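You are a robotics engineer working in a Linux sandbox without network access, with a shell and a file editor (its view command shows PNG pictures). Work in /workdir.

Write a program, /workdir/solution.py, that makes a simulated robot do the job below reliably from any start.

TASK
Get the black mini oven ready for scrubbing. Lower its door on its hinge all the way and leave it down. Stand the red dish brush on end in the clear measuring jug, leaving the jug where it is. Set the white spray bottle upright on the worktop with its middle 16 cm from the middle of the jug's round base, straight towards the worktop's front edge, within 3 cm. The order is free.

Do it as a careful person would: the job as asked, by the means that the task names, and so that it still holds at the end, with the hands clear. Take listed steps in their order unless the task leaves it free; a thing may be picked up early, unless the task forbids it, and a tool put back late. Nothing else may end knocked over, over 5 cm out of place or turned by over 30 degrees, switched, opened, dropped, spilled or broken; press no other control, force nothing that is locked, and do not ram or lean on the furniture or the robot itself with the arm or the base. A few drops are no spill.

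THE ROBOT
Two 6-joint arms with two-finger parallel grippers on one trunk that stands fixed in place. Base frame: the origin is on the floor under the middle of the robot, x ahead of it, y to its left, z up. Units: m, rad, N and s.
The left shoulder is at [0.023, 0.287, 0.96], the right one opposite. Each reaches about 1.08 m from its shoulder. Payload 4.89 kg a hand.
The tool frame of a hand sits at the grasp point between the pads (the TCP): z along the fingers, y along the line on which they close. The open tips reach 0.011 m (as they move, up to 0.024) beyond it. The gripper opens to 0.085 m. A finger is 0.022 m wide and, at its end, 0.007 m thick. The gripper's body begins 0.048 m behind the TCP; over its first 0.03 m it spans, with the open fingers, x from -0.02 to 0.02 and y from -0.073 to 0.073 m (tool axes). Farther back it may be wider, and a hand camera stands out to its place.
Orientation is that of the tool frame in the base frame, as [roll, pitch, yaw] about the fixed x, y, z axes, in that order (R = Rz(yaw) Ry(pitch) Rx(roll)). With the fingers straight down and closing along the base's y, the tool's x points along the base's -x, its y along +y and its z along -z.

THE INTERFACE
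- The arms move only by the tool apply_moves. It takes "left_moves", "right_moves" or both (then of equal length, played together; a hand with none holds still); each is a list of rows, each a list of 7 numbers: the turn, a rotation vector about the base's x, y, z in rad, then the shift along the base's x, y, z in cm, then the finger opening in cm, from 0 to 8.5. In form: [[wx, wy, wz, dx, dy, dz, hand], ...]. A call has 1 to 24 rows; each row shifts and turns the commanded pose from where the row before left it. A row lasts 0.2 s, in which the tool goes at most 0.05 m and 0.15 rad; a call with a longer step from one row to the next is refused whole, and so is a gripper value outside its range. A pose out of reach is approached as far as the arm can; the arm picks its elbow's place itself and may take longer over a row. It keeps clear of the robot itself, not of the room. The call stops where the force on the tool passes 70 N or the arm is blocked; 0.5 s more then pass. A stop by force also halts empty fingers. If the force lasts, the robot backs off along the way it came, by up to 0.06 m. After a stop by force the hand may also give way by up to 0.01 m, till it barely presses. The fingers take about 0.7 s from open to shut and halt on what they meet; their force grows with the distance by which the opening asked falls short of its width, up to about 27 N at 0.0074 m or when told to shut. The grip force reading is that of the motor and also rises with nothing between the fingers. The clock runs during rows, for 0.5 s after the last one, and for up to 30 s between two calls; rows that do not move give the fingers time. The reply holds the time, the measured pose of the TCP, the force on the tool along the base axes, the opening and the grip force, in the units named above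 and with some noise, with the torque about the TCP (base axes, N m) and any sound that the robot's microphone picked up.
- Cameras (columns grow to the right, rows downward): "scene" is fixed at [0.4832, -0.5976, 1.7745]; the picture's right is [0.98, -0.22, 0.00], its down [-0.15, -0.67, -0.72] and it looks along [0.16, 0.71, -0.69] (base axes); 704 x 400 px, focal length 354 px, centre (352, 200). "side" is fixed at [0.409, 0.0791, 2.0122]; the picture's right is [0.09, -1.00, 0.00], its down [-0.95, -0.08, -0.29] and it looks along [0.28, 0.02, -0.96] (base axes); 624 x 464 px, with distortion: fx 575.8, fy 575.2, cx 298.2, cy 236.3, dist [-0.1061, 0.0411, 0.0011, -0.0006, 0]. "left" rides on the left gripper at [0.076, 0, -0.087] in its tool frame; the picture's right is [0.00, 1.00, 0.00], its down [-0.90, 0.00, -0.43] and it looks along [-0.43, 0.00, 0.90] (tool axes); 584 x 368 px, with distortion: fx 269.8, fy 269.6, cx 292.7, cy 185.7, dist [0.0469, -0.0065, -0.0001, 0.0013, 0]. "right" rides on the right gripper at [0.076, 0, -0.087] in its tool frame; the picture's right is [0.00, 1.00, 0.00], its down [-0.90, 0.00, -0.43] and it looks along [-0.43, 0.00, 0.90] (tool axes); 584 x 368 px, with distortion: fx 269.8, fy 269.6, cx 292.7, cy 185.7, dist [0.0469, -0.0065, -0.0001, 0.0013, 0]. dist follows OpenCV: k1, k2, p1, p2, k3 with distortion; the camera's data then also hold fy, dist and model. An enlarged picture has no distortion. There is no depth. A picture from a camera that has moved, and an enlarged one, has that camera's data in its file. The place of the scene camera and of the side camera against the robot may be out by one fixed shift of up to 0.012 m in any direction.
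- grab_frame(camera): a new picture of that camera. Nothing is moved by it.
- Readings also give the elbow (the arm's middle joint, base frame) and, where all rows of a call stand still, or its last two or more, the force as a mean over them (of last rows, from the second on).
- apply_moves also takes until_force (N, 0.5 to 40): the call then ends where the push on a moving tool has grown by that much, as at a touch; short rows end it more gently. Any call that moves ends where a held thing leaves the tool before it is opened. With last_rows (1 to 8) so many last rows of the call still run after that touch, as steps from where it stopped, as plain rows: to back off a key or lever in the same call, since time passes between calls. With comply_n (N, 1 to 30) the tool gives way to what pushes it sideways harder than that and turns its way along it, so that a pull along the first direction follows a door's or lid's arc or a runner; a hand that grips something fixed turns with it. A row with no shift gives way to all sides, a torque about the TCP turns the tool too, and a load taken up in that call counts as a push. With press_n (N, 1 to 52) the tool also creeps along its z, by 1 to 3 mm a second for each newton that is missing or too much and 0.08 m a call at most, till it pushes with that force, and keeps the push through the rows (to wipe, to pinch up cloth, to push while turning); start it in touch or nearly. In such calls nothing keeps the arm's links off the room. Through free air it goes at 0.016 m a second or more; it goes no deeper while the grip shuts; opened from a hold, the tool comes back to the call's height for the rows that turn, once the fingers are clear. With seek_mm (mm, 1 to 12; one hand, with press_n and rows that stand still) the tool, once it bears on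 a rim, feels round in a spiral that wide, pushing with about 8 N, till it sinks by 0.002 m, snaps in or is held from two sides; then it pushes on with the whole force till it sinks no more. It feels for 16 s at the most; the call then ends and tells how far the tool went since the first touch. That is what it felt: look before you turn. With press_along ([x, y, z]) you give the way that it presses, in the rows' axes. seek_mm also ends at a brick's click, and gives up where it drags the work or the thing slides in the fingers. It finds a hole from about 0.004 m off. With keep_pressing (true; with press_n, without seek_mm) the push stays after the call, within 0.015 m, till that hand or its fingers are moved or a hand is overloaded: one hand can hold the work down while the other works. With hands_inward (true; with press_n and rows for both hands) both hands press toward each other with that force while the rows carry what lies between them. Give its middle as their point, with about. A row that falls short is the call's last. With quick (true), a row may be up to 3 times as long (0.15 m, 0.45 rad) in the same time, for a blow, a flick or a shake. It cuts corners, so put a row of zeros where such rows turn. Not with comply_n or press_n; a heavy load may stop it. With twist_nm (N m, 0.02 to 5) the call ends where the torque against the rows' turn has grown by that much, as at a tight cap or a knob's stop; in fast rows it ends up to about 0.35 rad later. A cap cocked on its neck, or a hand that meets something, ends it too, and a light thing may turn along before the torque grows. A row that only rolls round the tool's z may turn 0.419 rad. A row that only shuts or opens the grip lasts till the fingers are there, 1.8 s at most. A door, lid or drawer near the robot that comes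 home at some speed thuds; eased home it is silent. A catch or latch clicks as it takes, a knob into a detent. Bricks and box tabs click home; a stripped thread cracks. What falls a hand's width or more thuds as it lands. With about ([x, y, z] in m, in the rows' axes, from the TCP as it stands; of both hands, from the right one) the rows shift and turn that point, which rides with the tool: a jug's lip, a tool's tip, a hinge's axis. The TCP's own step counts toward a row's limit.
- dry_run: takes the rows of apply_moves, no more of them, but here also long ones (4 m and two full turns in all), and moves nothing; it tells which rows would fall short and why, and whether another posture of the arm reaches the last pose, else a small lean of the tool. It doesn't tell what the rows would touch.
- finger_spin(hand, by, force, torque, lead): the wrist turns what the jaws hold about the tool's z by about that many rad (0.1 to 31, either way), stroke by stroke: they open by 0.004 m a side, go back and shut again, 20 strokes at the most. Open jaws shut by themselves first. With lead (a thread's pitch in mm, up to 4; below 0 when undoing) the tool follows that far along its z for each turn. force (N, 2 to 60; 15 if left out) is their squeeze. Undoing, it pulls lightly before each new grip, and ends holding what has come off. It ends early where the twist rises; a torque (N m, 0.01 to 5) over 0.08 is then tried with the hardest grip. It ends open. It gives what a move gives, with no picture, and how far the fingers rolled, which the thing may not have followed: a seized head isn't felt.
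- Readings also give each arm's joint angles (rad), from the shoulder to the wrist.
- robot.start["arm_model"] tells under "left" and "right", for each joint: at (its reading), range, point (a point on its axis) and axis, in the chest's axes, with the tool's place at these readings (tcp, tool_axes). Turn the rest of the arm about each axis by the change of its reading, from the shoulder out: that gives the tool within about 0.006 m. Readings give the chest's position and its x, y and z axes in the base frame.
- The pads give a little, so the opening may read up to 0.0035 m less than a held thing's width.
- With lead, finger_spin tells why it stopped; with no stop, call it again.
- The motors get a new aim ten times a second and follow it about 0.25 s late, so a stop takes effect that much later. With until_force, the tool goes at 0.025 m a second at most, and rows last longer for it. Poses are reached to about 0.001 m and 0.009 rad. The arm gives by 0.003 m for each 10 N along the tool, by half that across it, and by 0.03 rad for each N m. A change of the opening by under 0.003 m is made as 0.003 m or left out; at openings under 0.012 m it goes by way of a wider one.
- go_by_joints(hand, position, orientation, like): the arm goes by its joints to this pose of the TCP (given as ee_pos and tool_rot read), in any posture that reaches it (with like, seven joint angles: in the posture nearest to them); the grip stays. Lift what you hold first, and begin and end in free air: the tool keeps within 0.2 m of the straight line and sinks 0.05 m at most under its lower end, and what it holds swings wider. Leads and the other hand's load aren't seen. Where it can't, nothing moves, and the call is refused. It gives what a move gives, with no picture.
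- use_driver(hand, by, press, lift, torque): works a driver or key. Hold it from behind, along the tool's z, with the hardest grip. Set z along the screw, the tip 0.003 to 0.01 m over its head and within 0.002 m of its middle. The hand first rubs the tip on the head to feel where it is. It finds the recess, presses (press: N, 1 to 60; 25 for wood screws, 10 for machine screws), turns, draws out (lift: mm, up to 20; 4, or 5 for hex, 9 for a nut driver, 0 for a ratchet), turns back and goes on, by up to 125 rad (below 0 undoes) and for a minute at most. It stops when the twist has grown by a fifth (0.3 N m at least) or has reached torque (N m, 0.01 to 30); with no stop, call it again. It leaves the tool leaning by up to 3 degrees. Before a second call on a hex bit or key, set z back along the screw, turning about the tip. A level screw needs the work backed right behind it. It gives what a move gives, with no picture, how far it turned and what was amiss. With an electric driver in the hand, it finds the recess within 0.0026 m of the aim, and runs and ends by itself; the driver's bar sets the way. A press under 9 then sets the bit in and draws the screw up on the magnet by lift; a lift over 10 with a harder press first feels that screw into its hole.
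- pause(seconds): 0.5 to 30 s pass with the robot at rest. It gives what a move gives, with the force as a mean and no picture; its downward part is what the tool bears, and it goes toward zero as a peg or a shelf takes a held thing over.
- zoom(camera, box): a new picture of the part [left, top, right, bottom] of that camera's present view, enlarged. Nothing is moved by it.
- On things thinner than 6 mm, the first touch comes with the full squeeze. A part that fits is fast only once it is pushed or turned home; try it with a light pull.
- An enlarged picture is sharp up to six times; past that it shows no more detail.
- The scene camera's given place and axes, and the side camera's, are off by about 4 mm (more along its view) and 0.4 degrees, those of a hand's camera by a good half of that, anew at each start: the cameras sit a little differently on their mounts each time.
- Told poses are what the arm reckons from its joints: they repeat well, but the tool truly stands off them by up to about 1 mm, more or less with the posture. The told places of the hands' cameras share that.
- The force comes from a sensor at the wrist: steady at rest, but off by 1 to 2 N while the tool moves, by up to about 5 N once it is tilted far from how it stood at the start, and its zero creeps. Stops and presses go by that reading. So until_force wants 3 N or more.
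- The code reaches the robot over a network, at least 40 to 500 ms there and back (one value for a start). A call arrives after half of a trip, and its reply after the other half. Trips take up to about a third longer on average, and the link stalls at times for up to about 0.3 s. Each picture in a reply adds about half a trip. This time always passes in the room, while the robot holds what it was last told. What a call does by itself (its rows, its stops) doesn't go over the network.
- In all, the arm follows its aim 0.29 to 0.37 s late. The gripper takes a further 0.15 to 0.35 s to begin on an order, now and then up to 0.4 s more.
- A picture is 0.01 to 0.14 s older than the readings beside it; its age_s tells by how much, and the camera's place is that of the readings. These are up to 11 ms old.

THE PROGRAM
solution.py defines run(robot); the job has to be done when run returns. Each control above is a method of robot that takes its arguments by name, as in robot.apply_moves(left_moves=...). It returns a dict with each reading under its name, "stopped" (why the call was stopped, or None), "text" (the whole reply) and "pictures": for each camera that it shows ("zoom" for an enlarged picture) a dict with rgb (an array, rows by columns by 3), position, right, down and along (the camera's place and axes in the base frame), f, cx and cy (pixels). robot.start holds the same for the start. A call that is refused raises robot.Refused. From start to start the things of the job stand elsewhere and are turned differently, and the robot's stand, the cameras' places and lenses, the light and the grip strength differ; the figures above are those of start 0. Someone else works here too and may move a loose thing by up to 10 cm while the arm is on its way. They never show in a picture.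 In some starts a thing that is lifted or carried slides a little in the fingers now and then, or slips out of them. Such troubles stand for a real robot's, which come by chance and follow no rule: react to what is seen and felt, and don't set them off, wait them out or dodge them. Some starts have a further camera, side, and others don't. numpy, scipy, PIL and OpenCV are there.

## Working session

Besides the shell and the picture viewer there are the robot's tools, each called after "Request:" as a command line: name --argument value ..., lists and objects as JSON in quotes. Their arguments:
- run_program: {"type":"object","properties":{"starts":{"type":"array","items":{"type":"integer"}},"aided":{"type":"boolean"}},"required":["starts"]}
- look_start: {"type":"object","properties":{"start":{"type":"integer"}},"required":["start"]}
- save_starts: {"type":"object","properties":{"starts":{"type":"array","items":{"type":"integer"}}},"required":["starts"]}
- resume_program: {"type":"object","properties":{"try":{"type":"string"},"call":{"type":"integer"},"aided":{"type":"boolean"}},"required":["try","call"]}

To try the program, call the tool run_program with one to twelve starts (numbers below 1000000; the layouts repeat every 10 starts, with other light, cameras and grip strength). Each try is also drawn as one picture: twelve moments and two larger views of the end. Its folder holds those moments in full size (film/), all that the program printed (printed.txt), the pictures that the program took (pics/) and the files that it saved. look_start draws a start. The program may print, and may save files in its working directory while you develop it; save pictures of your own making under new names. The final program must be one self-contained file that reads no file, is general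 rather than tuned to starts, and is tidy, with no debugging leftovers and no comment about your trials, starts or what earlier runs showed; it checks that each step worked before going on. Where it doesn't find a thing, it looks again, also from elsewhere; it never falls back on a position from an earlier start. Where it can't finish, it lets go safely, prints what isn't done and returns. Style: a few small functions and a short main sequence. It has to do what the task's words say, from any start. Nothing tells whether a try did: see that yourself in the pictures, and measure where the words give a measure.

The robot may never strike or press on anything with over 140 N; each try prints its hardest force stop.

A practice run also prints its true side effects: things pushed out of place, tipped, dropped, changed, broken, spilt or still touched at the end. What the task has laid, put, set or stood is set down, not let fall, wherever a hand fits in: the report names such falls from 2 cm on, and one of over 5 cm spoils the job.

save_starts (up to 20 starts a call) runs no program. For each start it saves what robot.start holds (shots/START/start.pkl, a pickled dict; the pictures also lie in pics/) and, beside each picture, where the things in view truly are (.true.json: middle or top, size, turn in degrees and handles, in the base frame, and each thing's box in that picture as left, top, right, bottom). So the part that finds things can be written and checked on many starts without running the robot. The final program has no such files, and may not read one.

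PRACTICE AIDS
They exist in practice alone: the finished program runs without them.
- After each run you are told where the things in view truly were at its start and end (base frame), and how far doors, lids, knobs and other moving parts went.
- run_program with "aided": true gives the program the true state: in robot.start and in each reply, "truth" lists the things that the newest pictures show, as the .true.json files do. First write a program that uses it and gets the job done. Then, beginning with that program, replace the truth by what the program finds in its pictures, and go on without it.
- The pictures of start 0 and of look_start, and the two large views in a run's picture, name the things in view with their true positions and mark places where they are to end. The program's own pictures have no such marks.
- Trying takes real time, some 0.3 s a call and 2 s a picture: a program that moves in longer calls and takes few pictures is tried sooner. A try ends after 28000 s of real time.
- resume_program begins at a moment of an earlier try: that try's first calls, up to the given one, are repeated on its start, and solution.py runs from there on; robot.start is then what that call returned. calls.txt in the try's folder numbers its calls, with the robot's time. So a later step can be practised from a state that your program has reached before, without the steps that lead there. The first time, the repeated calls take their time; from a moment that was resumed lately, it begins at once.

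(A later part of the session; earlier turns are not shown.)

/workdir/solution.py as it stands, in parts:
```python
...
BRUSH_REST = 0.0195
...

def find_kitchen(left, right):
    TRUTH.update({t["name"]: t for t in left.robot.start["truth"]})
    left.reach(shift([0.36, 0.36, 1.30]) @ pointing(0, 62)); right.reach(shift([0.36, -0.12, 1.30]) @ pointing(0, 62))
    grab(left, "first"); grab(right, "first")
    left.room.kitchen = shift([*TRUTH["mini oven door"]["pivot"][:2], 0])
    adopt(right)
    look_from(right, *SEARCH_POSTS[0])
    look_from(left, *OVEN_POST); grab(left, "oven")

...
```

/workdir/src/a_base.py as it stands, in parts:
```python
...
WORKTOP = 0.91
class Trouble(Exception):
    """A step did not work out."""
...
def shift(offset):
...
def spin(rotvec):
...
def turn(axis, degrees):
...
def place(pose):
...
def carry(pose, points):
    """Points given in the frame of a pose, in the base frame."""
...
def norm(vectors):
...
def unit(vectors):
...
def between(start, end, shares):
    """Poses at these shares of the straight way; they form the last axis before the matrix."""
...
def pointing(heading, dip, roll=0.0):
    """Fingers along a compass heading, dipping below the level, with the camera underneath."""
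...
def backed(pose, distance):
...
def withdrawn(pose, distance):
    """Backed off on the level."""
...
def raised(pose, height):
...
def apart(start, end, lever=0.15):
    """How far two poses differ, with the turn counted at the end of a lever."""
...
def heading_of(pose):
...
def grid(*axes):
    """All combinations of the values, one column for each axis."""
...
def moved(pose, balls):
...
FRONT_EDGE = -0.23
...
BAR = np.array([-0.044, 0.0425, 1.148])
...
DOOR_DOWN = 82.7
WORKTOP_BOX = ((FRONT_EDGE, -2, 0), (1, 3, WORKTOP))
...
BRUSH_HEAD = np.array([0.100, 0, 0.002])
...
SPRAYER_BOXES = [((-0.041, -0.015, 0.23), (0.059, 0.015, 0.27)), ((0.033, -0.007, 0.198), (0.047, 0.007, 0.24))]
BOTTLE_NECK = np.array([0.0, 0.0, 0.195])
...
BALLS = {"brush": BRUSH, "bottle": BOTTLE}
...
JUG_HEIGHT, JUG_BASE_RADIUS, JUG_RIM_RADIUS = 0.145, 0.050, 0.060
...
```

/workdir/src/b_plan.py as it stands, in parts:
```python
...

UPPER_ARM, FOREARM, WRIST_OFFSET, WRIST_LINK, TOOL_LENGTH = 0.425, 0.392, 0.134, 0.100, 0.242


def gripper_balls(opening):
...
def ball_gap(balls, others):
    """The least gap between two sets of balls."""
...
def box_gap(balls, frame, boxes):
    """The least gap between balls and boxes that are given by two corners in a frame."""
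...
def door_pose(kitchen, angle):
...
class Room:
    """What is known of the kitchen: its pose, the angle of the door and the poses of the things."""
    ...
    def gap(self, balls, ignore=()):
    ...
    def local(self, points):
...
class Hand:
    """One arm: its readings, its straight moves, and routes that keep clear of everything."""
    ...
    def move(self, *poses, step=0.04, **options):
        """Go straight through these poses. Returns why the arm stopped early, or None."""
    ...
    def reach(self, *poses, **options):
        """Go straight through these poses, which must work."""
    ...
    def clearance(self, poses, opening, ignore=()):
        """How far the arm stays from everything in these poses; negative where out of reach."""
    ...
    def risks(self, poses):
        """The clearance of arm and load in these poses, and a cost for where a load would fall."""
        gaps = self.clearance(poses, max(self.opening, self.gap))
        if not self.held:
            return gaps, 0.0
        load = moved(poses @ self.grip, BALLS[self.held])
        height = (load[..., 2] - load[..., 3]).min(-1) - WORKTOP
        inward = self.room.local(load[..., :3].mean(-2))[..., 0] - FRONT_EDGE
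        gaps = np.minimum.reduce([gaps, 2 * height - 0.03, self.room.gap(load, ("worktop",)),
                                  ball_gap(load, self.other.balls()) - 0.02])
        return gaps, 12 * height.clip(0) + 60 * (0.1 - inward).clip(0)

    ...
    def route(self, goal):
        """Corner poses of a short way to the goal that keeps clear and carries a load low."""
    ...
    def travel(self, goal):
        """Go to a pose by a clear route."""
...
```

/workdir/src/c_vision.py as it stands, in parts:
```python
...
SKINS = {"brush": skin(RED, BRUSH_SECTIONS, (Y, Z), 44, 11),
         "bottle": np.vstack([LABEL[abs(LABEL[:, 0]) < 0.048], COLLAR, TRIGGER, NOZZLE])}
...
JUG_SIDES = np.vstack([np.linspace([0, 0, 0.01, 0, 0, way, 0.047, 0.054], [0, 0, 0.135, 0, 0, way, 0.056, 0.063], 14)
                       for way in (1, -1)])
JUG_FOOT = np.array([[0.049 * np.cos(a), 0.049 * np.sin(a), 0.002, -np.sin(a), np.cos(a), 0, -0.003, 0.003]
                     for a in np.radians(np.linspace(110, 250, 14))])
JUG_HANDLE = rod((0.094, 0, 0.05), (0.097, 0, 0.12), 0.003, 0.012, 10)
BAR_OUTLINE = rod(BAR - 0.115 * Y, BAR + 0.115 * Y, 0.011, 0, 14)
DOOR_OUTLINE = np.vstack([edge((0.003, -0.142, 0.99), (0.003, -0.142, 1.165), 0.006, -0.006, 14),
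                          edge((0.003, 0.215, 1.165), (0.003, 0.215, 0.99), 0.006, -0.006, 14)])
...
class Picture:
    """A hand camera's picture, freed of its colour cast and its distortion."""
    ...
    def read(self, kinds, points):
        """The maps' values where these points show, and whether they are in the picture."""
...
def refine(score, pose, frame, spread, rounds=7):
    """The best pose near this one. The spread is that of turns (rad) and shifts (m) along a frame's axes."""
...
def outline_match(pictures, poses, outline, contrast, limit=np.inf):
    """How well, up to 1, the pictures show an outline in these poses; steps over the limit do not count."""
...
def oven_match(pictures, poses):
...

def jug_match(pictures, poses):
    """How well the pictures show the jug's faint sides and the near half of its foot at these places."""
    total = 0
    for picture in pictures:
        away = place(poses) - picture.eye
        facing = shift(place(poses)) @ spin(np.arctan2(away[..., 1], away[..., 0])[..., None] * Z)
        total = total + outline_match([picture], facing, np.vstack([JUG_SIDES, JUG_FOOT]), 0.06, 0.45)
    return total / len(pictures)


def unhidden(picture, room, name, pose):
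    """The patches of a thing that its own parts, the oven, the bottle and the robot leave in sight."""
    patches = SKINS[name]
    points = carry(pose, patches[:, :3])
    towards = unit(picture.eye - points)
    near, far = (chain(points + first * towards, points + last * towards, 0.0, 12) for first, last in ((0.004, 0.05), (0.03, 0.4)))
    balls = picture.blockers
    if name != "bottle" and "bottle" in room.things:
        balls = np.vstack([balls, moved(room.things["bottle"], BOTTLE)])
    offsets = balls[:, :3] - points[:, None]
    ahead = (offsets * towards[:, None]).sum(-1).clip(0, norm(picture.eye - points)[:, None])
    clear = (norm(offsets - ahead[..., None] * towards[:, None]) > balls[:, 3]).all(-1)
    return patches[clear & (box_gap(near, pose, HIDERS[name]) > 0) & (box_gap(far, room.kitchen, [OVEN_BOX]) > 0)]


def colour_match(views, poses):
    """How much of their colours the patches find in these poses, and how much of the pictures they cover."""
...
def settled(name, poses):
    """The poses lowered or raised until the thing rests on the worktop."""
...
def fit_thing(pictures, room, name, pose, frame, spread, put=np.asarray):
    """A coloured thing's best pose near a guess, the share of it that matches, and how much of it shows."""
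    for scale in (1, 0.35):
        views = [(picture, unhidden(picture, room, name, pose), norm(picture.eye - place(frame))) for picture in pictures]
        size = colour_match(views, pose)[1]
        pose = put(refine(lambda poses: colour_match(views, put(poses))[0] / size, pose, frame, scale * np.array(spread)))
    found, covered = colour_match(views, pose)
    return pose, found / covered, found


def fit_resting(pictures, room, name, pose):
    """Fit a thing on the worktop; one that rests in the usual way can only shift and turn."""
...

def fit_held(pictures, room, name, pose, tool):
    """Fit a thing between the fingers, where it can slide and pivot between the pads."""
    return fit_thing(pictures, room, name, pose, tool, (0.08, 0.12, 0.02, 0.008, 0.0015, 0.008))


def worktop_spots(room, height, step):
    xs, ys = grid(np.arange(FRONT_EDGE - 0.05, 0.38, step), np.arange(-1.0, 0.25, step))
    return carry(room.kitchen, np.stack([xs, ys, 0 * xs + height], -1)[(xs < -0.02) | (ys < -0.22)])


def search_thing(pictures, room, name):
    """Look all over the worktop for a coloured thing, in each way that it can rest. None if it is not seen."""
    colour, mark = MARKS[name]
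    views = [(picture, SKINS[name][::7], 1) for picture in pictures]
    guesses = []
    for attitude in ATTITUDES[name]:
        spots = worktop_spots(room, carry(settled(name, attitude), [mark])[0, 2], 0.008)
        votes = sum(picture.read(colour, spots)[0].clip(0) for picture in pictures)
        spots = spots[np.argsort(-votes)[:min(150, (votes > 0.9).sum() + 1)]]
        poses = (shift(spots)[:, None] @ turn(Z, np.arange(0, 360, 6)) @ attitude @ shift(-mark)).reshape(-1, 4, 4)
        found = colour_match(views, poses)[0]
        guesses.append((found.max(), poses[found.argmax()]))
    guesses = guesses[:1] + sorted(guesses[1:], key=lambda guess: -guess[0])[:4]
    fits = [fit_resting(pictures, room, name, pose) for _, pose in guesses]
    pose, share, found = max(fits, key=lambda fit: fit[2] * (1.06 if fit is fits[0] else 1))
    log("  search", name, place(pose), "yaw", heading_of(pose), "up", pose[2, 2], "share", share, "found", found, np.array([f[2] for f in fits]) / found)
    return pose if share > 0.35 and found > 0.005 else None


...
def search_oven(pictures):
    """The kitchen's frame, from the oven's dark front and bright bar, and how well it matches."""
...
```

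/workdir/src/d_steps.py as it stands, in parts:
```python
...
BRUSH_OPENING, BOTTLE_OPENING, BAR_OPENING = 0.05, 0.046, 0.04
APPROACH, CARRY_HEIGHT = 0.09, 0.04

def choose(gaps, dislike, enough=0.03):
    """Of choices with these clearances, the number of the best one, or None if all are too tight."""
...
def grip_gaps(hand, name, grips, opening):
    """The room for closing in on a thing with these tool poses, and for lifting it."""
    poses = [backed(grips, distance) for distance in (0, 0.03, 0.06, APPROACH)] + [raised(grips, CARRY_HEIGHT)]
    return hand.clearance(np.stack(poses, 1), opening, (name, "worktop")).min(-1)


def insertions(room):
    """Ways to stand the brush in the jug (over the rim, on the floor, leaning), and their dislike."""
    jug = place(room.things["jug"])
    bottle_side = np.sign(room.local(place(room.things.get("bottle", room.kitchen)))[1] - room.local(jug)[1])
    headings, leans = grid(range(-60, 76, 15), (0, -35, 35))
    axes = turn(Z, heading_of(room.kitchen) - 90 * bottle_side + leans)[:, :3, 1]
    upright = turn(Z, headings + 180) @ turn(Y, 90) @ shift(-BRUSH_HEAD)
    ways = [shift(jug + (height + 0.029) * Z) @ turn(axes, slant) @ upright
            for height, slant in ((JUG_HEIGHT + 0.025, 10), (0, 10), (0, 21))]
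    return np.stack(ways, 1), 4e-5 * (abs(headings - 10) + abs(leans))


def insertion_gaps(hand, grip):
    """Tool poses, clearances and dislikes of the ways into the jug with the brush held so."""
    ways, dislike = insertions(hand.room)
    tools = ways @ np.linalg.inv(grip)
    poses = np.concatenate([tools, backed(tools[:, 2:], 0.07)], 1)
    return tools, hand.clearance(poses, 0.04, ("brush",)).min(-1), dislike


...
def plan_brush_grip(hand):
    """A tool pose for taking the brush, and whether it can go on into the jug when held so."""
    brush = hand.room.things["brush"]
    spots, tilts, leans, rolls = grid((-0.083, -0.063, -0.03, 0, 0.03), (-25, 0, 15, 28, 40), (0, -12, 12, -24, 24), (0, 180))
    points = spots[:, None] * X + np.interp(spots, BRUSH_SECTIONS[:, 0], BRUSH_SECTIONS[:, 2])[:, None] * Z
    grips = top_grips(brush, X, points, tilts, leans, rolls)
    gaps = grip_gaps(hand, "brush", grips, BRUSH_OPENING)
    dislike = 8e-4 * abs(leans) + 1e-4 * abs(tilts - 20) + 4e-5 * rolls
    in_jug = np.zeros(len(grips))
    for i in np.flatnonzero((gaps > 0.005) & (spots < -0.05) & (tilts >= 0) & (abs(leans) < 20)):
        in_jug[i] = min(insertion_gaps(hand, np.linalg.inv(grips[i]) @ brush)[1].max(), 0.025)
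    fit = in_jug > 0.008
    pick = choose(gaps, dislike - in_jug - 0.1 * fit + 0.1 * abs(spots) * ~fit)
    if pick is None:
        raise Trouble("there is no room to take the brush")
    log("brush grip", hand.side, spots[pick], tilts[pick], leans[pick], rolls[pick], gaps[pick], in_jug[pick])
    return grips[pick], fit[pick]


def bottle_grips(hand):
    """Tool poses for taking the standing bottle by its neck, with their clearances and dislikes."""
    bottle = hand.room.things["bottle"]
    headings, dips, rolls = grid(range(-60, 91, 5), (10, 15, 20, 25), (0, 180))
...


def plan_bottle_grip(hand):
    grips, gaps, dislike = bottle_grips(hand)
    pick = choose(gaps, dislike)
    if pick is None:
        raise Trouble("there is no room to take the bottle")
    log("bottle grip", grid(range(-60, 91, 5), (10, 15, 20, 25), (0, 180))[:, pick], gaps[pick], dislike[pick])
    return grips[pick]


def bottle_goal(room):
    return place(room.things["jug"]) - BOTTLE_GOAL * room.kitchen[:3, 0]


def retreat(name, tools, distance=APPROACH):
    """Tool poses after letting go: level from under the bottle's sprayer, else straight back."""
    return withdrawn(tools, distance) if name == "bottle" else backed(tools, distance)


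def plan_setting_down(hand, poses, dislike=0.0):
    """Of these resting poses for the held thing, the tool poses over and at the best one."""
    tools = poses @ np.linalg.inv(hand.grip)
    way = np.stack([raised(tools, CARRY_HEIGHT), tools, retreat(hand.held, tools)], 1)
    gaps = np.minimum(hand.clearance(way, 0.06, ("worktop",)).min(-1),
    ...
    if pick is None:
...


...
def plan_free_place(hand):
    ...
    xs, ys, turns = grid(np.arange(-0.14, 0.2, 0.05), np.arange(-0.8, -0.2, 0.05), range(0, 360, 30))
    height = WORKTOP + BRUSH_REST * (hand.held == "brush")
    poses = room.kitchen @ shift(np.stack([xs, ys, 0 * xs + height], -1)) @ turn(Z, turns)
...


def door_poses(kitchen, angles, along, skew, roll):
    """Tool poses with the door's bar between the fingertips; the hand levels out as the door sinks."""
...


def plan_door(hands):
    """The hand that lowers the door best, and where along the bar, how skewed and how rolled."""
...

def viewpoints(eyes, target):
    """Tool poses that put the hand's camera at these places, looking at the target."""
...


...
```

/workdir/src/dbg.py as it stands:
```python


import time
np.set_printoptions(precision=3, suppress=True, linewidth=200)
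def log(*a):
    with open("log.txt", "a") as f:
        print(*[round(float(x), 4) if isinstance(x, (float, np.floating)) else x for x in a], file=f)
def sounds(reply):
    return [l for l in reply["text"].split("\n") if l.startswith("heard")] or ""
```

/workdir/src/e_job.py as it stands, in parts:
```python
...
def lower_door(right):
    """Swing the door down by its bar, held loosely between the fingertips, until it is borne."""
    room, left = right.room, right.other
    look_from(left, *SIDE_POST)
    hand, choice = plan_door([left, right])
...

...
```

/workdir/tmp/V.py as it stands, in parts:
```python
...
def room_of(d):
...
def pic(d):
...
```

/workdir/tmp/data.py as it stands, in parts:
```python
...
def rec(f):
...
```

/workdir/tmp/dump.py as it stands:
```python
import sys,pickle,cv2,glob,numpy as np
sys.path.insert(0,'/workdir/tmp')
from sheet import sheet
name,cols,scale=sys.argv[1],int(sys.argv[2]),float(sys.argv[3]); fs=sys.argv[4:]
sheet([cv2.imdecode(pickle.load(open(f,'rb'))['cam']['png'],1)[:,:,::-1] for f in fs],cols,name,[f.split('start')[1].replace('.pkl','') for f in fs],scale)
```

```bash
cd /workdir; python3 tmp/dump.py tmp/s.png 3 1 runs/008_start24/d050* runs/008_start24/d052* runs/008_start24/d058* runs/008_start24/d049* runs/008_start24/d051* runs/008_start24/d057*;  grep -v truth runs/008_start24/log.txt | sed -n '/bottle grip/,/TODO/p' | cut -c1-150 | head -14
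```

```text
bottle grip [ 55.  20. 180.] 0.0332 0.009
route right gap 0.0439 cost 0.875 [ 0.524 -0.277  1.308  0.527 -0.267  1.309  0.809 -0.087  1.164  0.867 -0.042  1.138]
move right [ 0.528 -0.266  1.309] gap 0.0464 F [-0.2  0.1  0. ] None 
move right [ 0.809 -0.088  1.165] gap 0.0464 F [ 0.6  1.2 -0.1] None 
move right [ 0.866 -0.042  1.139] gap 0.0464 F [0.8 0.6 0. ] None 
move right [ 0.894 -0.003  1.121] gap 0.0464 F [0.6 1.  0.3] None 
move right [0.915 0.028 1.108] gap 0.0464 F [ 0.9  1.  -0.1] None 
move right [0.915 0.027 1.107] gap 0.0307 F [ 0.1  1.5 -0.3] None 
move right [0.916 0.027 1.147] gap 0.0331 F [ 1.4  1.1 -8.3] None 
set down [ 0.729 -0.156  0.91 ] 80.2615 0.04
route right gap 0.012 cost 0.8872 [ 0.916  0.027  1.147  0.714 -0.039  1.174  0.716 -0.108  1.158  0.718 -0.159  1.16 ]
move right [ 0.815 -0.005  1.161] gap 0.0331 F [ 1.2  1.  -7.8] None 
move right [ 0.714 -0.038  1.175] gap 0.0331 F [ 1.5  1.2 -8. ] None 
move right [ 0.716 -0.108  1.157] gap 0.0331 F [ 1.2  1.5 -7.8] None 
```

View /workdir/tmp/s.png

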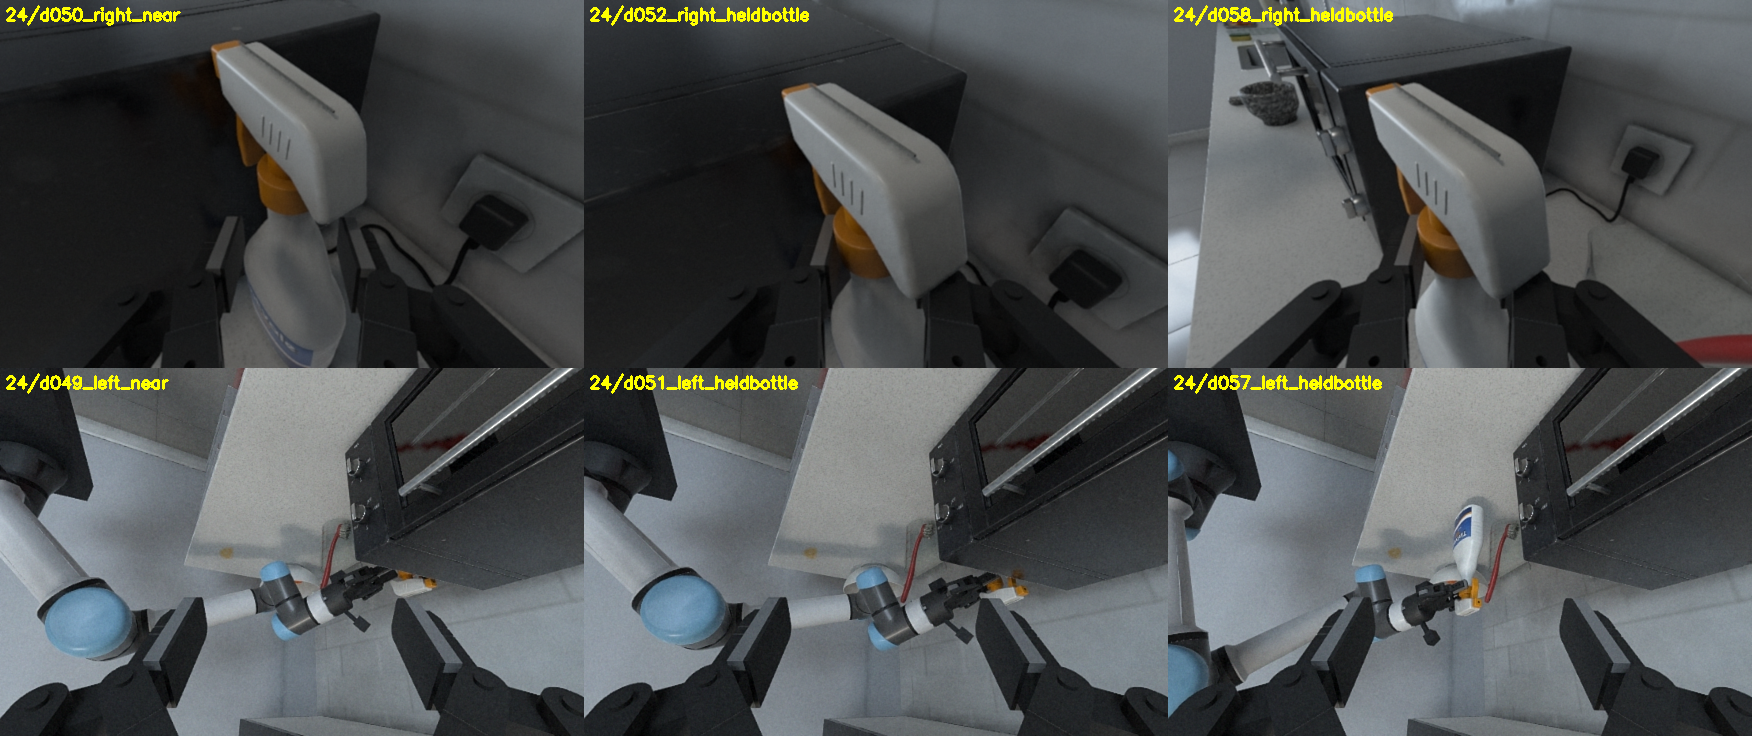

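```bash
cd /workdir/tmp; cat > k4.py <<'EOF'
from V import *
for s in range(20,30):
    ds=[rec(f) for f in sorted(glob.glob(f'/workdir/runs/008_start{s}/d*first.pkl'))+glob.glob(f'/workdir/runs/008_start{s}/d*oven.pkl')]
    P=[Picture(d['cam'],None,None) for d in ds]; T=room_of(ds[0]).kitchen; out=str(s)
    for Q in (P[:2],P):
        k,m=search_oven(Q); out+=' | %5.1f %5.1f y%5.2f m%.2f'%(*(place(k)-place(T))[:2]*1000,heading_of(k),m)
    for f in glob.glob(f'/workdir/runs/008_start{s}/d*bar.pkl'):
        d=rec(f); p=pic(d); tool=d['hands'][d['side']]['pose']
        for c in (0.8,2):
          k2=refine(lambda q:outline_match([p],q,BAR_OUTLINE,c),k,k,(0,0,0,0.006,0,0),3)
          out+=' | bar %5.1f m%.2f'%((carry(k2,[BAR])-carry(T,[BAR]))[0,0]*1000,outline_match([p],k2,BAR_OUTLINE,c))
    print(out)
EOF
python3 k4.py
```

```text
20 |  -2.1  -1.1 y-0.50 m0.74 |  -2.1  -1.1 y-0.49 m0.82 | bar   4.2 m0.65 | bar   4.2 m0.41
21 |  -3.0  -3.1 y 0.18 m0.76 |  -4.1  -0.9 y-0.45 m0.80 | bar   3.7 m0.52 | bar   3.8 m0.32
22 |   0.1   1.1 y-0.36 m0.83 |   0.0   1.1 y-0.37 m0.87 | bar   4.3 m0.54 | bar   4.3 m0.35
23 |  -8.3  -3.8 y 0.50 m0.70 |  -3.2  -3.0 y 0.23 m0.74 | bar  -2.2 m0.74 | bar  -2.2 m0.45
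24 |  -0.5   3.7 y-0.10 m0.68 |  -0.9   3.7 y 0.00 m0.78
25 |  -3.3  -2.2 y-0.37 m0.62 |  -3.2  -2.2 y-0.37 m0.74 | bar  -2.0 m0.55 | bar  -2.0 m0.36
26 |   3.4   2.9 y-0.10 m0.53 |  -1.1   2.5 y-0.19 m0.66
27 |   1.5   1.2 y 0.01 m0.66 |   1.5   1.2 y 0.03 m0.77 | bar   3.5 m0.53 | bar   3.5 m0.34
28 |   3.9  -0.7 y-0.05 m0.62 |   5.4  -1.0 y-0.47 m0.74 | bar  -1.5 m0.63 | bar  -1.5 m0.38
29 |  -3.4  -2.5 y 0.23 m0.86 |  -3.5  -2.4 y 0.19 m0.89 | bar   1.9 m0.76 | bar   1.9 m0.48
```

```bash
cd /workdir; python3 - <<'EOF'
s=open('src/c_vision.py').read()
a=s.index('def jug_match'); b=s.index('def unhidden')
s=s[:a]+'''def jug_match(pictures, poses):
    """How well the best three pictures show the jug's faint sides and the near half of its foot at these places."""
    matches = []
    for picture in pictures:
        away = place(poses) - picture.eye
        facing = shift(place(poses)) @ spin(np.arctan2(away[..., 1], away[..., 0])[..., None] * Z)
        matches.append(outline_match([picture], facing, np.vstack([JUG_SIDES, JUG_FOOT]), 0.06, 0.45))
    return np.sort(matches, 0)[-3:].mean(0)


'''+s[b:]
s=s.replace('''    """A coloured thing's best pose near a guess, the share of it that matches, and how much of it shows."""''','''    """A coloured thing's best pose near a guess, how much of it matches, and how much of it should show."""''')
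s=s.replace('''    found, covered = colour_match(views, pose)
    return pose, found / covered, found
''','''    return (pose, *colour_match(views, pose))
''')
a=s.index('def fit_held'); b=s.index('def worktop_spots')
s=s[:a]+s[b:]
a=s.index('    pose, share, found = max(fits')
s=s[:a]+'''    pose, found, covered = max(fits, key=lambda fit: fit[1] * (1.06 if fit is fits[0] else 1))
    log("  search", name, place(pose), "yaw", heading_of(pose), "up", pose[2, 2], "share", found / covered, "found", found, np.array([f[1] for f in fits]) / found)
    return pose if found > max(0.3 * covered, 0.003) else None


def search_jug(pictures, room):
    """Look all over the worktop for the jug, preferring its last pose. None if it is not seen."""
    last = room.things.get("jug", np.eye(4))
    spots = shift(worktop_spots(room, WORKTOP, 0.006))
    rough = spots[(jug_match(pictures, spots) + 0.15 * (norm(place(spots) - place(last)) < 0.012)).argmax()]
    jug = refine(lambda poses: jug_match(pictures, poses), rough, rough, (0, 0, 0, 0.004, 0.004, 0), 3)
    turned = jug @ turn(Z, np.arange(0, 360, 3))
    handles = outline_match(pictures, turned, JUG_HANDLE, 0.06, 0.45) + 0.3 * (apart(last, turned, 0.1) < 0.015)
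    log("  search jug", place(jug), heading_of(turned[handles.argmax()]), jug_match(pictures, jug), handles.max())
    return turned[handles.argmax()] if jug_match(pictures, jug) > 0.55 else None


def search_oven(pictures):
    """The kitchen's frame, from the oven's dark front and bright bar. None if it is not seen."""
    xs, ys = grid(np.arange(0.5, 1.0, 0.007), np.arange(-0.1, 0.7, 0.007))
    spots = shift(np.stack([xs, ys, 0 * xs], -1))
    rough = spots[oven_match(pictures, spots).argmax()]
    kitchen = refine(lambda poses: oven_match(pictures, poses), rough, rough, (0, 0, 0.01, 0.008, 0.008, 0))
    log("  search oven", place(kitchen), heading_of(kitchen), oven_match(pictures, kitchen))
    return kitchen if oven_match(pictures, kitchen) > 0.42 else None


def search_door(pictures, room):
    """The door's angle, from its bar and its edges. None if it is not seen."""
    angles = np.arange(0, 90, 0.5)
    poses = door_pose(room.kitchen, angles)
    matches = sum(outline_match(pictures, poses, outline, 0.8).clip(0) for outline in (DOOR_OUTLINE, BAR_OUTLINE))
    log("  search door", angles[matches.argmax()], matches.max(), matches[abs(angles - angles[matches.argmax()]) > 8].max())
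    return angles[matches.argmax()] if matches.max() > 0.35 else None
'''
open('src/c_vision.py','w').write(s)

s=open('src/b_plan.py').read()
s=s.replace('''[gaps, 2 * height - 0.03, self.room.gap(load, ("worktop",)),
                                  ball_gap(load, self.other.balls()) - 0.02])''','''[gaps, 0.08 * height / CARRY_HEIGHTS[self.held] - 0.03,
                                  self.room.gap(load, ("worktop",)), ball_gap(load, self.other.balls()) - 0.02])''')
s=s.replace('''0.425, 0.392, 0.134, 0.100, 0.242
''','''0.425, 0.392, 0.134, 0.100, 0.242
CARRY_HEIGHTS = {"brush": 0.04, "bottle": 0.018}
''')
open('src/b_plan.py','w').write(s)

s=open('src/d_steps.py').read()
s=s.replace("APPROACH, CARRY_HEIGHT = 0.09, 0.04","APPROACH = 0.09")
s=s.replace("[raised(grips, CARRY_HEIGHT)]","[raised(grips, CARRY_HEIGHTS[name])]").replace("raised(tools, CARRY_HEIGHT)","raised(tools, CARRY_HEIGHTS[hand.held])")
s=s.replace('''def insertions(room):
    """Ways to stand the brush in the jug (over the rim, on the floor, leaning), and their dislike."""''','''def insertions(room, grip):
    """Ways to stand the brush, held so, in the jug (over the rim, on the floor, leaning), and their dislike."""''')
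s=s.replace('''    upright = turn(Z, headings + 180) @ turn(Y, 90) @ shift(-BRUSH_HEAD)
''','''    roll = np.degrees(np.arctan2(grip[2, 1], -grip[2, 2]))
    upright = turn(Z, headings + 180) @ turn(Y, 90) @ turn(X, -roll) @ shift(-BRUSH_HEAD)
''').replace("insertions(hand.room)","insertions(hand.room, grip)").replace("(0, 21))]","(0, 19))]")
s=s.replace('''    brush = hand.room.things["brush"]
''','''    brush = hand.room.things["brush"]
    if abs(brush[2, 0]) > 0.5:
        raise Trouble("the brush is propped up where it cannot be taken")
''')
a=s.index('def bottle_grips'); b=s.index('def bottle_goal')
s=s[:a]+'''def plan_bottle_grip(hand):
    """A tool pose for taking the bottle by its neck, past the sprayer, whether it stands or lies."""
    bottle = hand.room.things["bottle"]
    standing = bottle[2, 2] > 0.9
    headings, dips, rolls = grid(range(0, 360, 5), (10, 15, 20, 25) if standing else (-20, -10, 0, 10, 20), (0, 180))
    grips = backed(bottle @ shift(BOTTLE_NECK) @ pointing(headings, dips, rolls), 0.007)
    poses = np.stack([backed(grips, distance) for distance in (0, 0.015, 0.03, 0.06)], 1)
    balls = moved(poses, gripper_balls(BOTTLE_OPENING))
    sprayer = box_gap(balls, bottle, SPRAYER_BOXES).min(-1)
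    usable = (sprayer > 0) & (box_gap(balls, hand.room.kitchen, [WORKTOP_BOX]).min(-1) > 0.002)
    gaps = np.where(usable, grip_gaps(hand, "bottle", grips, BOTTLE_OPENING), -1)
    aside = np.degrees(abs(np.arctan2(grips[:, 1, 2], grips[:, 0, 2]) - 0.35)) if standing else 400 * abs(grips[:, 2, 1])
    pick = choose(gaps, 3 * (0.006 - sprayer).clip(0) + 5e-5 * aside + 1e-4 * abs(dips - 20) + 4e-5 * rolls)
    if pick is None:
        raise Trouble("there is no room to take the bottle")
    log("bottle grip", headings[pick], dips[pick], rolls[pick], gaps[pick], sprayer[pick])
    return grips[pick]


'''+s[b:]
a=s.index('    height = WORKTOP + BRUSH_REST'); b=s.index('def door_poses')
s=s[:a]+'''    poses = settled(hand.held, room.kitchen @ shift(np.stack([xs, ys, 0 * xs], -1)) @ turn(Z, turns) @ resting(hand))
    balls = moved(poses, BALLS[hand.held])
    spare = np.minimum(room.gap(balls, ("worktop",)), room.local(balls[..., :3])[..., 0].min(-1) - FRONT_EDGE + 0.03)
    return plan_setting_down(hand, poses, (0.09 - spare).clip(0))


def resting(hand):
    """The way of resting for the held thing: the bottle upright, the brush level under the hand."""
    if hand.held == "bottle":
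        return np.eye(4)
    return turn(X, -np.degrees(np.arctan2(hand.grip[2, 1], -hand.grip[2, 2])))


'''+s[b:]
a=s.index('def viewpoints')
s=s[:a].rstrip()+'\n'
open('src/d_steps.py','w').write(s)
EOF
cat > src/e_look.py <<'EOF'


# ---------------------------------------------------------------- looking

# A post is a place for a hand's camera and a point to look at, both in the kitchen's frame.
OVEN_POST = (-0.33, 0.04, 1.36), (0.0, 0.04, 1.08)
SIDE_POST = (-0.36, 0.50, 1.33), (-0.05, 0.04, 1.03)
WATCH_POST = (-0.36, -0.02, 1.36), (0.0, -0.45, 1.05)
HIGH_POST = (-0.24, -0.02, 1.47), (0.05, -0.45, 1.0)
SEARCH_POSTS = [((-0.29, -0.34, 1.37), (0.03, -0.38, 0.97)), ((-0.29, -0.64, 1.37), (0.03, -0.48, 0.97)),
                ((-0.16, -0.45, 1.33), (0.18, -0.45, 0.95)), ((-0.33, -0.22, 1.37), (-0.1, -0.1, 0.91)),
                ((-0.25, -0.55, 1.37), (0.0, -0.75, 0.91))]


def viewpoints(eyes, target):
    """Tool poses that put the hand's camera at these places, looking at the target."""
    rays = unit(target - eyes)
    headings, dips = np.degrees([np.arctan2(rays[:, 1], rays[:, 0]), np.arcsin(-rays[:, 2])])
    return shift(eyes) @ pointing(headings, dips + CAMERA_TILT) @ shift(-CAMERA)


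def go_to_post(hand, post):
    """Bring the hand's camera as near to a post as there is room for."""
    eye, target = carry(hand.room.kitchen, post)
    offsets = grid((0.04, 0, -0.04, -0.08, -0.14), (0, -0.06, 0.06, -0.12, 0.12), (0.05, 0, -0.04, -0.08, -0.12)).T
    poses = viewpoints(eye + offsets, target)
    pick = choose(hand.clearance(poses, 0.085), 0.05 * norm(offsets), 0.04)
    log("post", hand.side, post[0], None if pick is None else offsets[pick])
    if pick is None:
        raise Trouble("there is no room to look")
    if apart(hand.pose, poses[pick]) > 0.01:
        hand.travel(poses[pick])
    if hand.opening < 0.085:
        hand.fingers(0.085)


def snap(hand):
    """A picture from the hand's camera."""
    data = hand.robot.grab_frame(camera=hand.side)["pictures"][hand.side]
    balls = gripper_balls(hand.gap)
    fingers = moved(hand.pose, balls[balls[:, 3] < 0.015] * [1, 1, 1, 1.25])
    return Picture(data, hand.room.kitchen, np.vstack([fingers, hand.other.balls()]))


def look_from(hand, post):
    """A list with the picture from a post; it is empty if the hand cannot get there."""
    try:
        go_to_post(hand, post)
    except Trouble as trouble:
        log("NO VIEW", trouble)
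        return []
    return [snap(hand)]


def find_kitchen(left, right):
    """Find the oven, which fixes the kitchen's frame, first from afar and then from in front of it."""
    room = left.room
    for y, dip in ((0.36, 62), (0.22, 55), (0.5, 68)):
        left.reach(shift([0.36, y, 1.3]) @ pointing(0, dip))
        right.reach(shift([0.36, y - 0.48, 1.3]) @ pointing(0, dip))
        pictures = [snap(left), snap(right)]
        room.kitchen = search_oven(pictures)
        if room.kitchen is not None:
            go_to_post(right, SEARCH_POSTS[0])
            closer = search_oven(pictures + look_from(left, OVEN_POST))
            room.kitchen = room.kitchen if closer is None else closer
            return
    raise Trouble("the oven is not to be seen")


def locate(pictures, room, name):
    """Search the pictures for a thing and note its pose; returns whether it was seen."""
    pose = search_jug(pictures, room) if name == "jug" else search_thing(pictures, room, name)
    if pose is not None:
        room.things[name] = pose
    return pose is not None


def survey(right):
    """Find the loose things afresh, from more and more posts while one is missing."""
    room, missing = right.room, ["bottle", "brush", "jug"]
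    pictures = look_from(right, SEARCH_POSTS[0]) + look_from(right.other, WATCH_POST)
    for post in SEARCH_POSTS[1:]:
        pictures += look_from(right, post)
        missing = [name for name in missing if len(pictures) < 2 or not locate(pictures, room, name)]
        if not missing:
            break
    room.things = {name: pose for name, pose in room.things.items() if name not in missing}


def look_at_door(left):
    """Note how far the door is down."""
    for post in (SIDE_POST, OVEN_POST):
        pictures = look_from(left, post)
        angle = search_door(pictures, left.room) if pictures else None
        if angle is not None:
            left.room.door = angle
            return
    raise Trouble("the oven's door is not to be seen")


def has_moved(pictures, room, name):
    """Whether a coloured thing that should show in its place is seen elsewhere; notes its new pose."""
    last = room.things[name]
    _, found, covered = fit_thing(pictures, room, name, last, last, (0.01, 0.01, 0.01, 0.002, 0.002, 0.002))
    log("  still", name, found / covered, covered)
    doubtful = covered > 0.004 and found < 0.2 * covered
    return doubtful and locate(pictures, room, name) and apart(last, room.things[name], 0.05) > 0.012


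def has_slid(pictures, hand):
    """Whether the held thing clearly sits otherwise between the pads than it did; notes the new grip."""
    arguments = pictures, hand.room, hand.held, hand.pose @ hand.grip, hand.pose
    as_before = fit_thing(*arguments, (0.01, 0.005, 0.005, 0.001, 0.002, 0.001))[1]
    pose, found, covered = fit_thing(*arguments, (0.08, 0.12, 0.02, 0.008, 0.0015, 0.008))
    slid = found > 1.16 * max(as_before, 0.2 * covered)
    log("  held", hand.held, slid, "share", as_before / covered, found / covered, "at", place(pose), np.degrees(np.arccos(pose[2, 2].clip(-1, 1))))
    if slid:
        hand.grip = np.linalg.inv(hand.pose) @ pose
    return slid


def anything_shifted(hand):
    """Look with both hands whether the load has slid or a coloured thing was moved."""
    if hand.held and hand.gap < 0.006:
        raise Trouble(f"the {hand.held} slipped out")
    pictures = [snap(hand.other), snap(hand)]
    shifts = [has_moved(pictures, hand.room, name) for name in SKINS if name in hand.room.things]
    return (hand.held and has_slid(pictures, hand)) or any(shifts)


def jug_has_moved(left):
    """Whether the watching hand sees the jug elsewhere; in doubt it also looks from higher up."""
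    room, last = left.room, left.room.things["jug"]
    pictures = [snap(left)]
    nearby = shift(grid((-0.004, 0, 0.004), (-0.004, 0, 0.004), [0]).T) @ last
    log("  jug still", jug_match(pictures, nearby).max())
    if jug_match(pictures, nearby).max() > 0.6:
        return False
    pictures += look_from(left, HIGH_POST)
    go_to_post(left, WATCH_POST)
    jug = search_jug(pictures, room)
    if jug is None or norm(place(jug) - place(last)) < 0.015:
        return False
    room.things["jug"] = jug
    return True
EOF
cat > src/f_job.py <<'EOF'


# ---------------------------------------------------------------- handling things

def walk(hand, goal):
    """Follow a clear route in short legs, looking after each; returns whether nothing came between."""
    care = {"until_force": 5} if hand.held == "bottle" else {}
    for corner in hand.route(goal):
        legs = int(apart(hand.pose, corner, 0.12) / 0.16) + 1
        for pose in between(hand.pose, corner, np.arange(1, legs + 1) / legs):
            stopped = hand.move(pose, step=0.025, **care)
            if anything_shifted(hand) or stopped or apart(hand.pose, pose) > 0.015:
                return False
    return True


def close_in(hand, name, grip):
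    """Go the last stretch to a thing, correcting the aim from close by."""
    room = hand.room
    for distance in (0.04, 0):
        pose, found, covered = fit_resting([snap(hand.other), snap(hand)], room, name, room.things[name])
        log("  near", name, found / covered, covered, place(pose), heading_of(pose), "change", apart(pose, room.things[name], 0.05))
        if found < 0.2 * covered or apart(pose, room.things[name], 0.05) > 0.025:
            raise Trouble(f"the {name} is no longer where it was")
        room.things[name] = pose
        hand.reach(backed(pose @ np.linalg.inv(grip), distance), step=0.012, until_force=6)


def take(hand, name, tool, opening, widths):
    """Grip a thing with this pose of the tool and lift it a little."""
    grip = np.linalg.inv(tool) @ hand.room.things[name]
    hand.opening = opening
    if not walk(hand, backed(tool, APPROACH)):
        raise Trouble(f"something changed on the way to the {name}")
    start = hand.pose
    try:
        close_in(hand, name, grip)
        hand.fingers(0)
        if not widths[0] < hand.gap < widths[1]:
            raise Trouble(f"the fingers missed the {name}")
    except Trouble:
        hand.fingers(opening)
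        hand.move(start, step=0.012, until_force=6)
        raise
    hand.held, hand.grip = name, np.linalg.inv(hand.pose) @ hand.room.things.pop(name)
    hand.move(raised(hand.pose, CARRY_HEIGHTS[name]), step=0.006)


def bring(hand, plan):
    """Carry the held thing to the first pose of a plan, planning anew when something shifts."""
    anything_shifted(hand)
    for _ in range(10):
        if "jug" in hand.room.things:
            jug_has_moved(hand.other)
        way = plan(hand)
        if apart(hand.pose, way[0]) < 0.012:
            return way
        walk(hand, way[0])
    raise Trouble(f"the {hand.held} does not stay put in the fingers")


def lower(hand, tool):
    """Go down until the held thing is borne, which should be at about this pose of the tool."""
    touched = hand.move(tool, raised(tool, -0.02), step=0.004, until_force=4)
    log("floor", place(hand.pose) - place(tool))
    if not touched or hand.gap < 0.006 or apart(hand.pose, tool) > 0.02:
        raise Trouble(f"the {hand.held} did not come to rest where it should")


def release(hand):
    """Open the fingers and draw them away without dragging the thing along."""
    name = hand.held
    hand.room.things[name], hand.held = hand.pose @ hand.grip, None
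    hand.fingers(RELEASE_OPENINGS[name])
    hand.reach(retreat(name, hand.pose, 0.07), step=0.01, until_force=4)


def set_down(hand, plan):
    lower(hand, bring(hand, plan)[1])
    release(hand)


def in_jug(room, brush, depth):
    """Whether the brush stands head down in the jug, at least so far under the rim."""
    head = carry(brush, [BRUSH_HEAD])[0] - place(room.things["jug"])
    return norm(head[:2]) < JUG_BASE_RADIUS and head[2] < JUG_HEIGHT - depth and brush[2, 0] < -0.6


def let_go(hand):
    """Put down what is still in the hand: on a free spot, else right where it is."""
    stays = hand.held == "brush" and "jug" in hand.room.things and in_jug(hand.room, hand.pose @ hand.grip, 0.07)
    if hand.gap > 0.006 and not stays:
        try:
            return set_down(hand, plan_free_place)
        except Trouble as trouble:
            log("TROUBLE in let go", trouble)
    if hand.held and hand.gap > 0.006:
        hand.move(raised(hand.pose, -0.3), step=0.004, until_force=3)
    if hand.held:
        release(hand)


# ---------------------------------------------------------------- the job

def stand_brush(hand):
    """Put the brush in the jug, or first on a free spot if it cannot be gripped fit for that."""
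    tool, fit_for_jug = plan_brush_grip(hand)
    take(hand, "brush", tool, BRUSH_OPENING, (0.012, 0.03))
    if not fit_for_jug:
        return set_down(hand, plan_free_place)
    _, floor, leaning = bring(hand, plan_insertion)
    lower(hand, floor)
    hand.move(raised(leaning, hand.pose[2, 3] - floor[2, 3] + 0.002), step=0.005, until_force=3)
    release(hand)


def place_bottle(hand):
    take(hand, "bottle", plan_bottle_grip(hand), BOTTLE_OPENING, (0.024, 0.04))
    set_down(hand, plan_bottle_place)


def grip_bar(hand, tool):
    """Take the door's bar loosely between the fingertips."""
    hand.opening = BAR_OPENING
    hand.travel(backed(tool, APPROACH))
    try:
        hand.reach(tool, step=0.01, until_force=6)
        hand.fingers(0)
        if not 0.007 < hand.gap < 0.02:
            raise Trouble("the fingers missed the door's bar")
    except Trouble:
        hand.fingers(BAR_OPENING)
        hand.move(backed(hand.pose, 0.05), step=0.01)
        raise
    hand.fingers(0.018)


def lower_door(right):
    """Swing the door down by its bar until it is borne, and slip the fingers off."""
    room, left = right.room, right.other
    look_at_door(left)
    if door_done(room):
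        return
    hand, choice = plan_door([left, right])
    arc = door_poses(room.kitchen, np.r_[np.arange(room.door, 72, 3), max(room.door, 72):84], *choice)
    grip_bar(hand, arc[0])
    if not hand.move(*arc[:-11], step=0.015):
        hand.move(*arc[-11:], step=0.005, until_force=4)
        room.door = DOOR_DOWN
    hand.move(shift(-0.03 * room.kitchen[:3, 0]) @ hand.pose, step=0.002)
    hand.move(withdrawn(hand.pose, 0.015), step=0.01)
    look_at_door(left)


def brush_done(room):
    return {"brush", "jug"} <= room.things.keys() and in_jug(room, room.things["brush"], 0.085)


def bottle_done(room):
    if not {"bottle", "jug"} <= room.things.keys():
        return False
    bottle = room.things["bottle"]
    return bottle[2, 2] > 0.99 and norm(place(bottle) - bottle_goal(room)) < 0.018


def door_done(room):
    return room.door > DOOR_DOWN - 4


# Each step: the things that it needs, how to tell that it is done, and what to say if it is not.
STEPS = {stand_brush: ({"brush", "jug"}, brush_done, "the brush does not stand in the jug"),
         place_bottle: ({"bottle", "jug"}, bottle_done, "the bottle does not stand in its place"),
         lower_door: (set(), door_done, "the oven's door is not down")}
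TRIES = 5


def attempt(step, hand):
    try:
        step(hand)
    except (Trouble, hand.robot.Refused) as trouble:
        log("TROUBLE", trouble)
        print("trouble:", trouble)
        if hand.held:
            attempt(let_go, hand)


def run(robot):
    room = Room()
    right, left = Hand(robot, "right", room), Hand(robot, "left", room)
    right.other, left.other = left, right
    tries = dict.fromkeys(STEPS, 0)
    attempt(find_kitchen, right)
    while room.kitchen is not None:
        survey(right)
        due = [step for step, (needs, done, _) in STEPS.items()
               if needs <= room.things.keys() and not done(room) and tries[step] < TRIES]
        log("DUE", [step.__name__ for step in due])
        if not due:
            break
        tries[due[0]] += 1
        attempt(due[0], right)
    for _, done, words in STEPS.values():
        if not done(room):
            print("not done:", words)
EOF
python3 - <<'EOF'
s=open('/workdir/src/e_look.py').read()
s=s.replace('''def find_kitchen(left, right):''','''def find_kitchen(right):''').replace('''    room = left.room
    for y, dip''','''    room, left = right.room, right.other
    for y, dip''')
s=s.replace('''# A post is a place''','''CAMERA, CAMERA_TILT = np.array([0.076, 0, -0.087]), 25.5

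# A post is a place''')
open('/workdir/src/e_look.py','w').write(s)
s=open('/workdir/src/d_steps.py').read()
s=s.replace("APPROACH = 0.09",'RELEASE_OPENINGS = {"brush": 0.04, "bottle": 0.06}\nAPPROACH = 0.09')
open('/workdir/src/d_steps.py','w').write(s)
EOF
mv src/e_job.py old/e_job_stub.py
cat > src/rec.py <<'EOF'

TRUTH = {}
_snap = snap
def snap(hand):
    import pickle, inspect
    robot = hand.robot; real = robot.grab_frame; box = []
    class Tap:
        def grab_frame(self, **k):
            box.append(real(**k)); return box[0]
    hand.robot = Tap()
    try: picture = _snap(hand)
    finally: hand.robot = robot
    r = box[0]; now = {t["name"]: t for t in r.get("truth", [])}; TRUTH.update(now)
    names = [f.function for f in inspect.stack(0)[1:4]]
    tag = next((n for n in names if n not in ("look_from", "<listcomp>")), "x").replace("_", "")
    c = dict(r["pictures"][hand.side]); c["png"] = cv2.imencode(".png", c.pop("rgb"))[1]
    snap.n = getattr(snap, "n", 0) + 1
    state = {h.side: dict(pose=h.pose, gap=h.gap, held=h.held, grip=h.grip) for h in (hand, hand.other)}
    pickle.dump(dict(cam=c, side=hand.side, tag=tag, truth=dict(TRUTH), fresh=list(now), hands=state, things=dict(hand.room.things), door=hand.room.door, kitchen=hand.room.kitchen), open(f"d{snap.n:03d}_{hand.side}_{tag}.pkl", "wb"))
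    T = TRUTH
    if T and hand.side == "right": log("  truth", snap.n, [(n[:9], T[n].get("centre", T[n].get("top")), T[n].get("yaw"), T[n].get("tilt")) for n in ("dish brush", "jug", "spray bottle") if n in T], T.get("mini oven door", {}).get("now"), T.get("mini oven door", {}).get("pivot"))
    return picture
EOF
cat > build.sh <<'EOF'
#!/bin/sh
cd /workdir/src
case $1 in
 dev) cat a_base.py b_plan.py c_vision.py d_steps.py e_look.py f_job.py dbg.py rec.py > ../solution.py;;
 final) cat a_base.py b_plan.py c_vision.py d_steps.py e_look.py f_job.py | grep -v '^ *log(' > ../solution.py;;
esac
python3 -c "import ast;ast.parse(open('/workdir/solution.py').read())"
EOF
./build.sh dev; python3 -c "import solution"; wc solution.py; python3 -m pyflakes solution.py 2>/dev/null | head
```

```text
 1209  7303 58387 solution.py
```

Request:
run_program --starts '[30,31]' --aided true

```text
start 30: the program ran to its end; ended at 264 s after 146 calls; force stops 0; side effects: none; picture: runs/013_start30/film.png
truly, at the start (base frame, m): mini oven door middle [0.727, 0.309, 1.053], turned to -0.0 degrees (shut 0.0, open 88.0); dish brush middle [0.591, -0.17, 0.93], turned 104.0 degrees; jug top [0.757, -0.135, 0.914], turned -90.0 degrees; spray bottle middle [0.859, -0.047, 1.045], turned -90.0 degrees; mini oven temperature dial middle [0.713, 0.089, 1.102], turned to 0.0 degrees (shut 0.0, open 270.0)
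truly, at the end (base frame, m): mini oven door middle [0.607, 0.309, 0.948], turned to 82.7 degrees (shut 0.0, open 88.0); dish brush middle [0.744, -0.16, 1.023], turned 72.0 degrees; jug top [0.757, -0.134, 0.914], turned -90.0 degrees; spray bottle middle [0.595, -0.13, 1.045], turned -91.0 degrees; right red kitchen unit worktop top [0.808, 0.273, 0.91], turned -90.0 degrees; spray bottle trigger middle [0.596, -0.093, 1.135], turned to -0.0 degrees (shut 0.0, open 20.0); mini oven temperature dial middle [0.713, 0.089, 1.102], turned to 0.0 degrees (shut 0.0, open 270.0); mini oven timer dial middle [0.713, 0.089, 1.004], turned to 0.0 degrees (shut 0.0, open 270.0); measuring jug middle [0.757, -0.149, 0.982], turned -90.0 degrees
truly, parts that move: mini oven door turns from 0 (shut) to 88 (open) degrees: -0 at the start, -0 to 82.7 on the way, 82.7 at the end; mini oven temperature dial turns from 0 (shut) to 270 (open) degrees: 0 at the start, 0 to 0 on the way, 0 at the end; spray bottle trigger turns from 0 (shut) to 20 (open) degrees: -0 at the start, -0 to -0 on the way, -0 at the end; mini oven timer dial turns from 0 (shut) to 270 (open) degrees: 0 at the start, 0 to 0 on the way, 0 at the end; top right red kitchen unit drawer slides from 0 (shut) to 475 (open) mm: 0 at the start, 0 to 0 on the way, 0 at the end; second right red kitchen unit drawer slides from 0 (shut) to 475 (open) mm: 0 at the start, 0 to 0 on the way, 0 at the end; right red kitchen unit cupboard door turns from 0 (shut) to 94 (open) degrees: 0 at the start, 0 to 0 on the way, 0 at the end

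start 31: the program ran to its end; ended at 267 s after 140 calls; force stops 0; side effects: none; picture: runs/013_start31/film.png
truly, at the start (base frame, m): mini oven door middle [0.777, 0.309, 1.053], turned to -0.0 degrees (shut 0.0, open 88.0); dish brush middle [0.613, -0.163, 0.93], turned 121.0 degrees; jug top [0.8, -0.198, 0.914], turned -90.0 degrees; spray bottle middle [0.886, -0.047, 1.045], turned -90.0 degrees
truly, at the end (base frame, m): mini oven door middle [0.657, 0.309, 0.948], turned to 82.7 degrees (shut 0.0, open 88.0); dish brush middle [0.781, -0.224, 1.023], turned 65.0 degrees; jug top [0.8, -0.198, 0.914], turned -90.0 degrees; spray bottle middle [0.643, -0.196, 1.045], turned -90.0 degrees; right red kitchen unit worktop top [0.858, 0.272, 0.91], turned -90.0 degrees; spray bottle trigger middle [0.644, -0.159, 1.135], turned to -0.0 degrees (shut 0.0, open 20.0); mini oven temperature dial middle [0.763, 0.088, 1.102], turned to 0.0 degrees (shut 0.0, open 270.0); measuring jug middle [0.8, -0.213, 0.982], turned -90.0 degrees; mini oven timer dial middle [0.763, 0.088, 1.004], turned to 0.0 degrees (shut 0.0, open 270.0)
truly, parts that move: mini oven door turns from 0 (shut) to 88 (open) degrees: -0 at the start, -0 to 82.7 on the way, 82.7 at the end; mini oven temperature dial turns from 0 (shut) to 270 (open) degrees: 0 at the start, 0 to 0 on the way, 0 at the end; spray bottle trigger turns from 0 (shut) to 20 (open) degrees: -0 at the start, -0 to -0 on the way, -0 at the end; mini oven timer dial turns from 0 (shut) to 270 (open) degrees: 0 at the start, 0 to 0 on the way, 0 at the end; top right red kitchen unit drawer slides from 0 (shut) to 475 (open) mm: 0 at the start, 0 to 0 on the way, 0 at the end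; second right red kitchen unit drawer slides from 0 (shut) to 475 (open) mm: 0 at the start, 0 to 0 on the way, 0 at the end; right red kitchen unit cupboard door turns from 0 (shut) to 94 (open) degrees: 0 at the start, 0 to 0 on the way, 0 at the end
```

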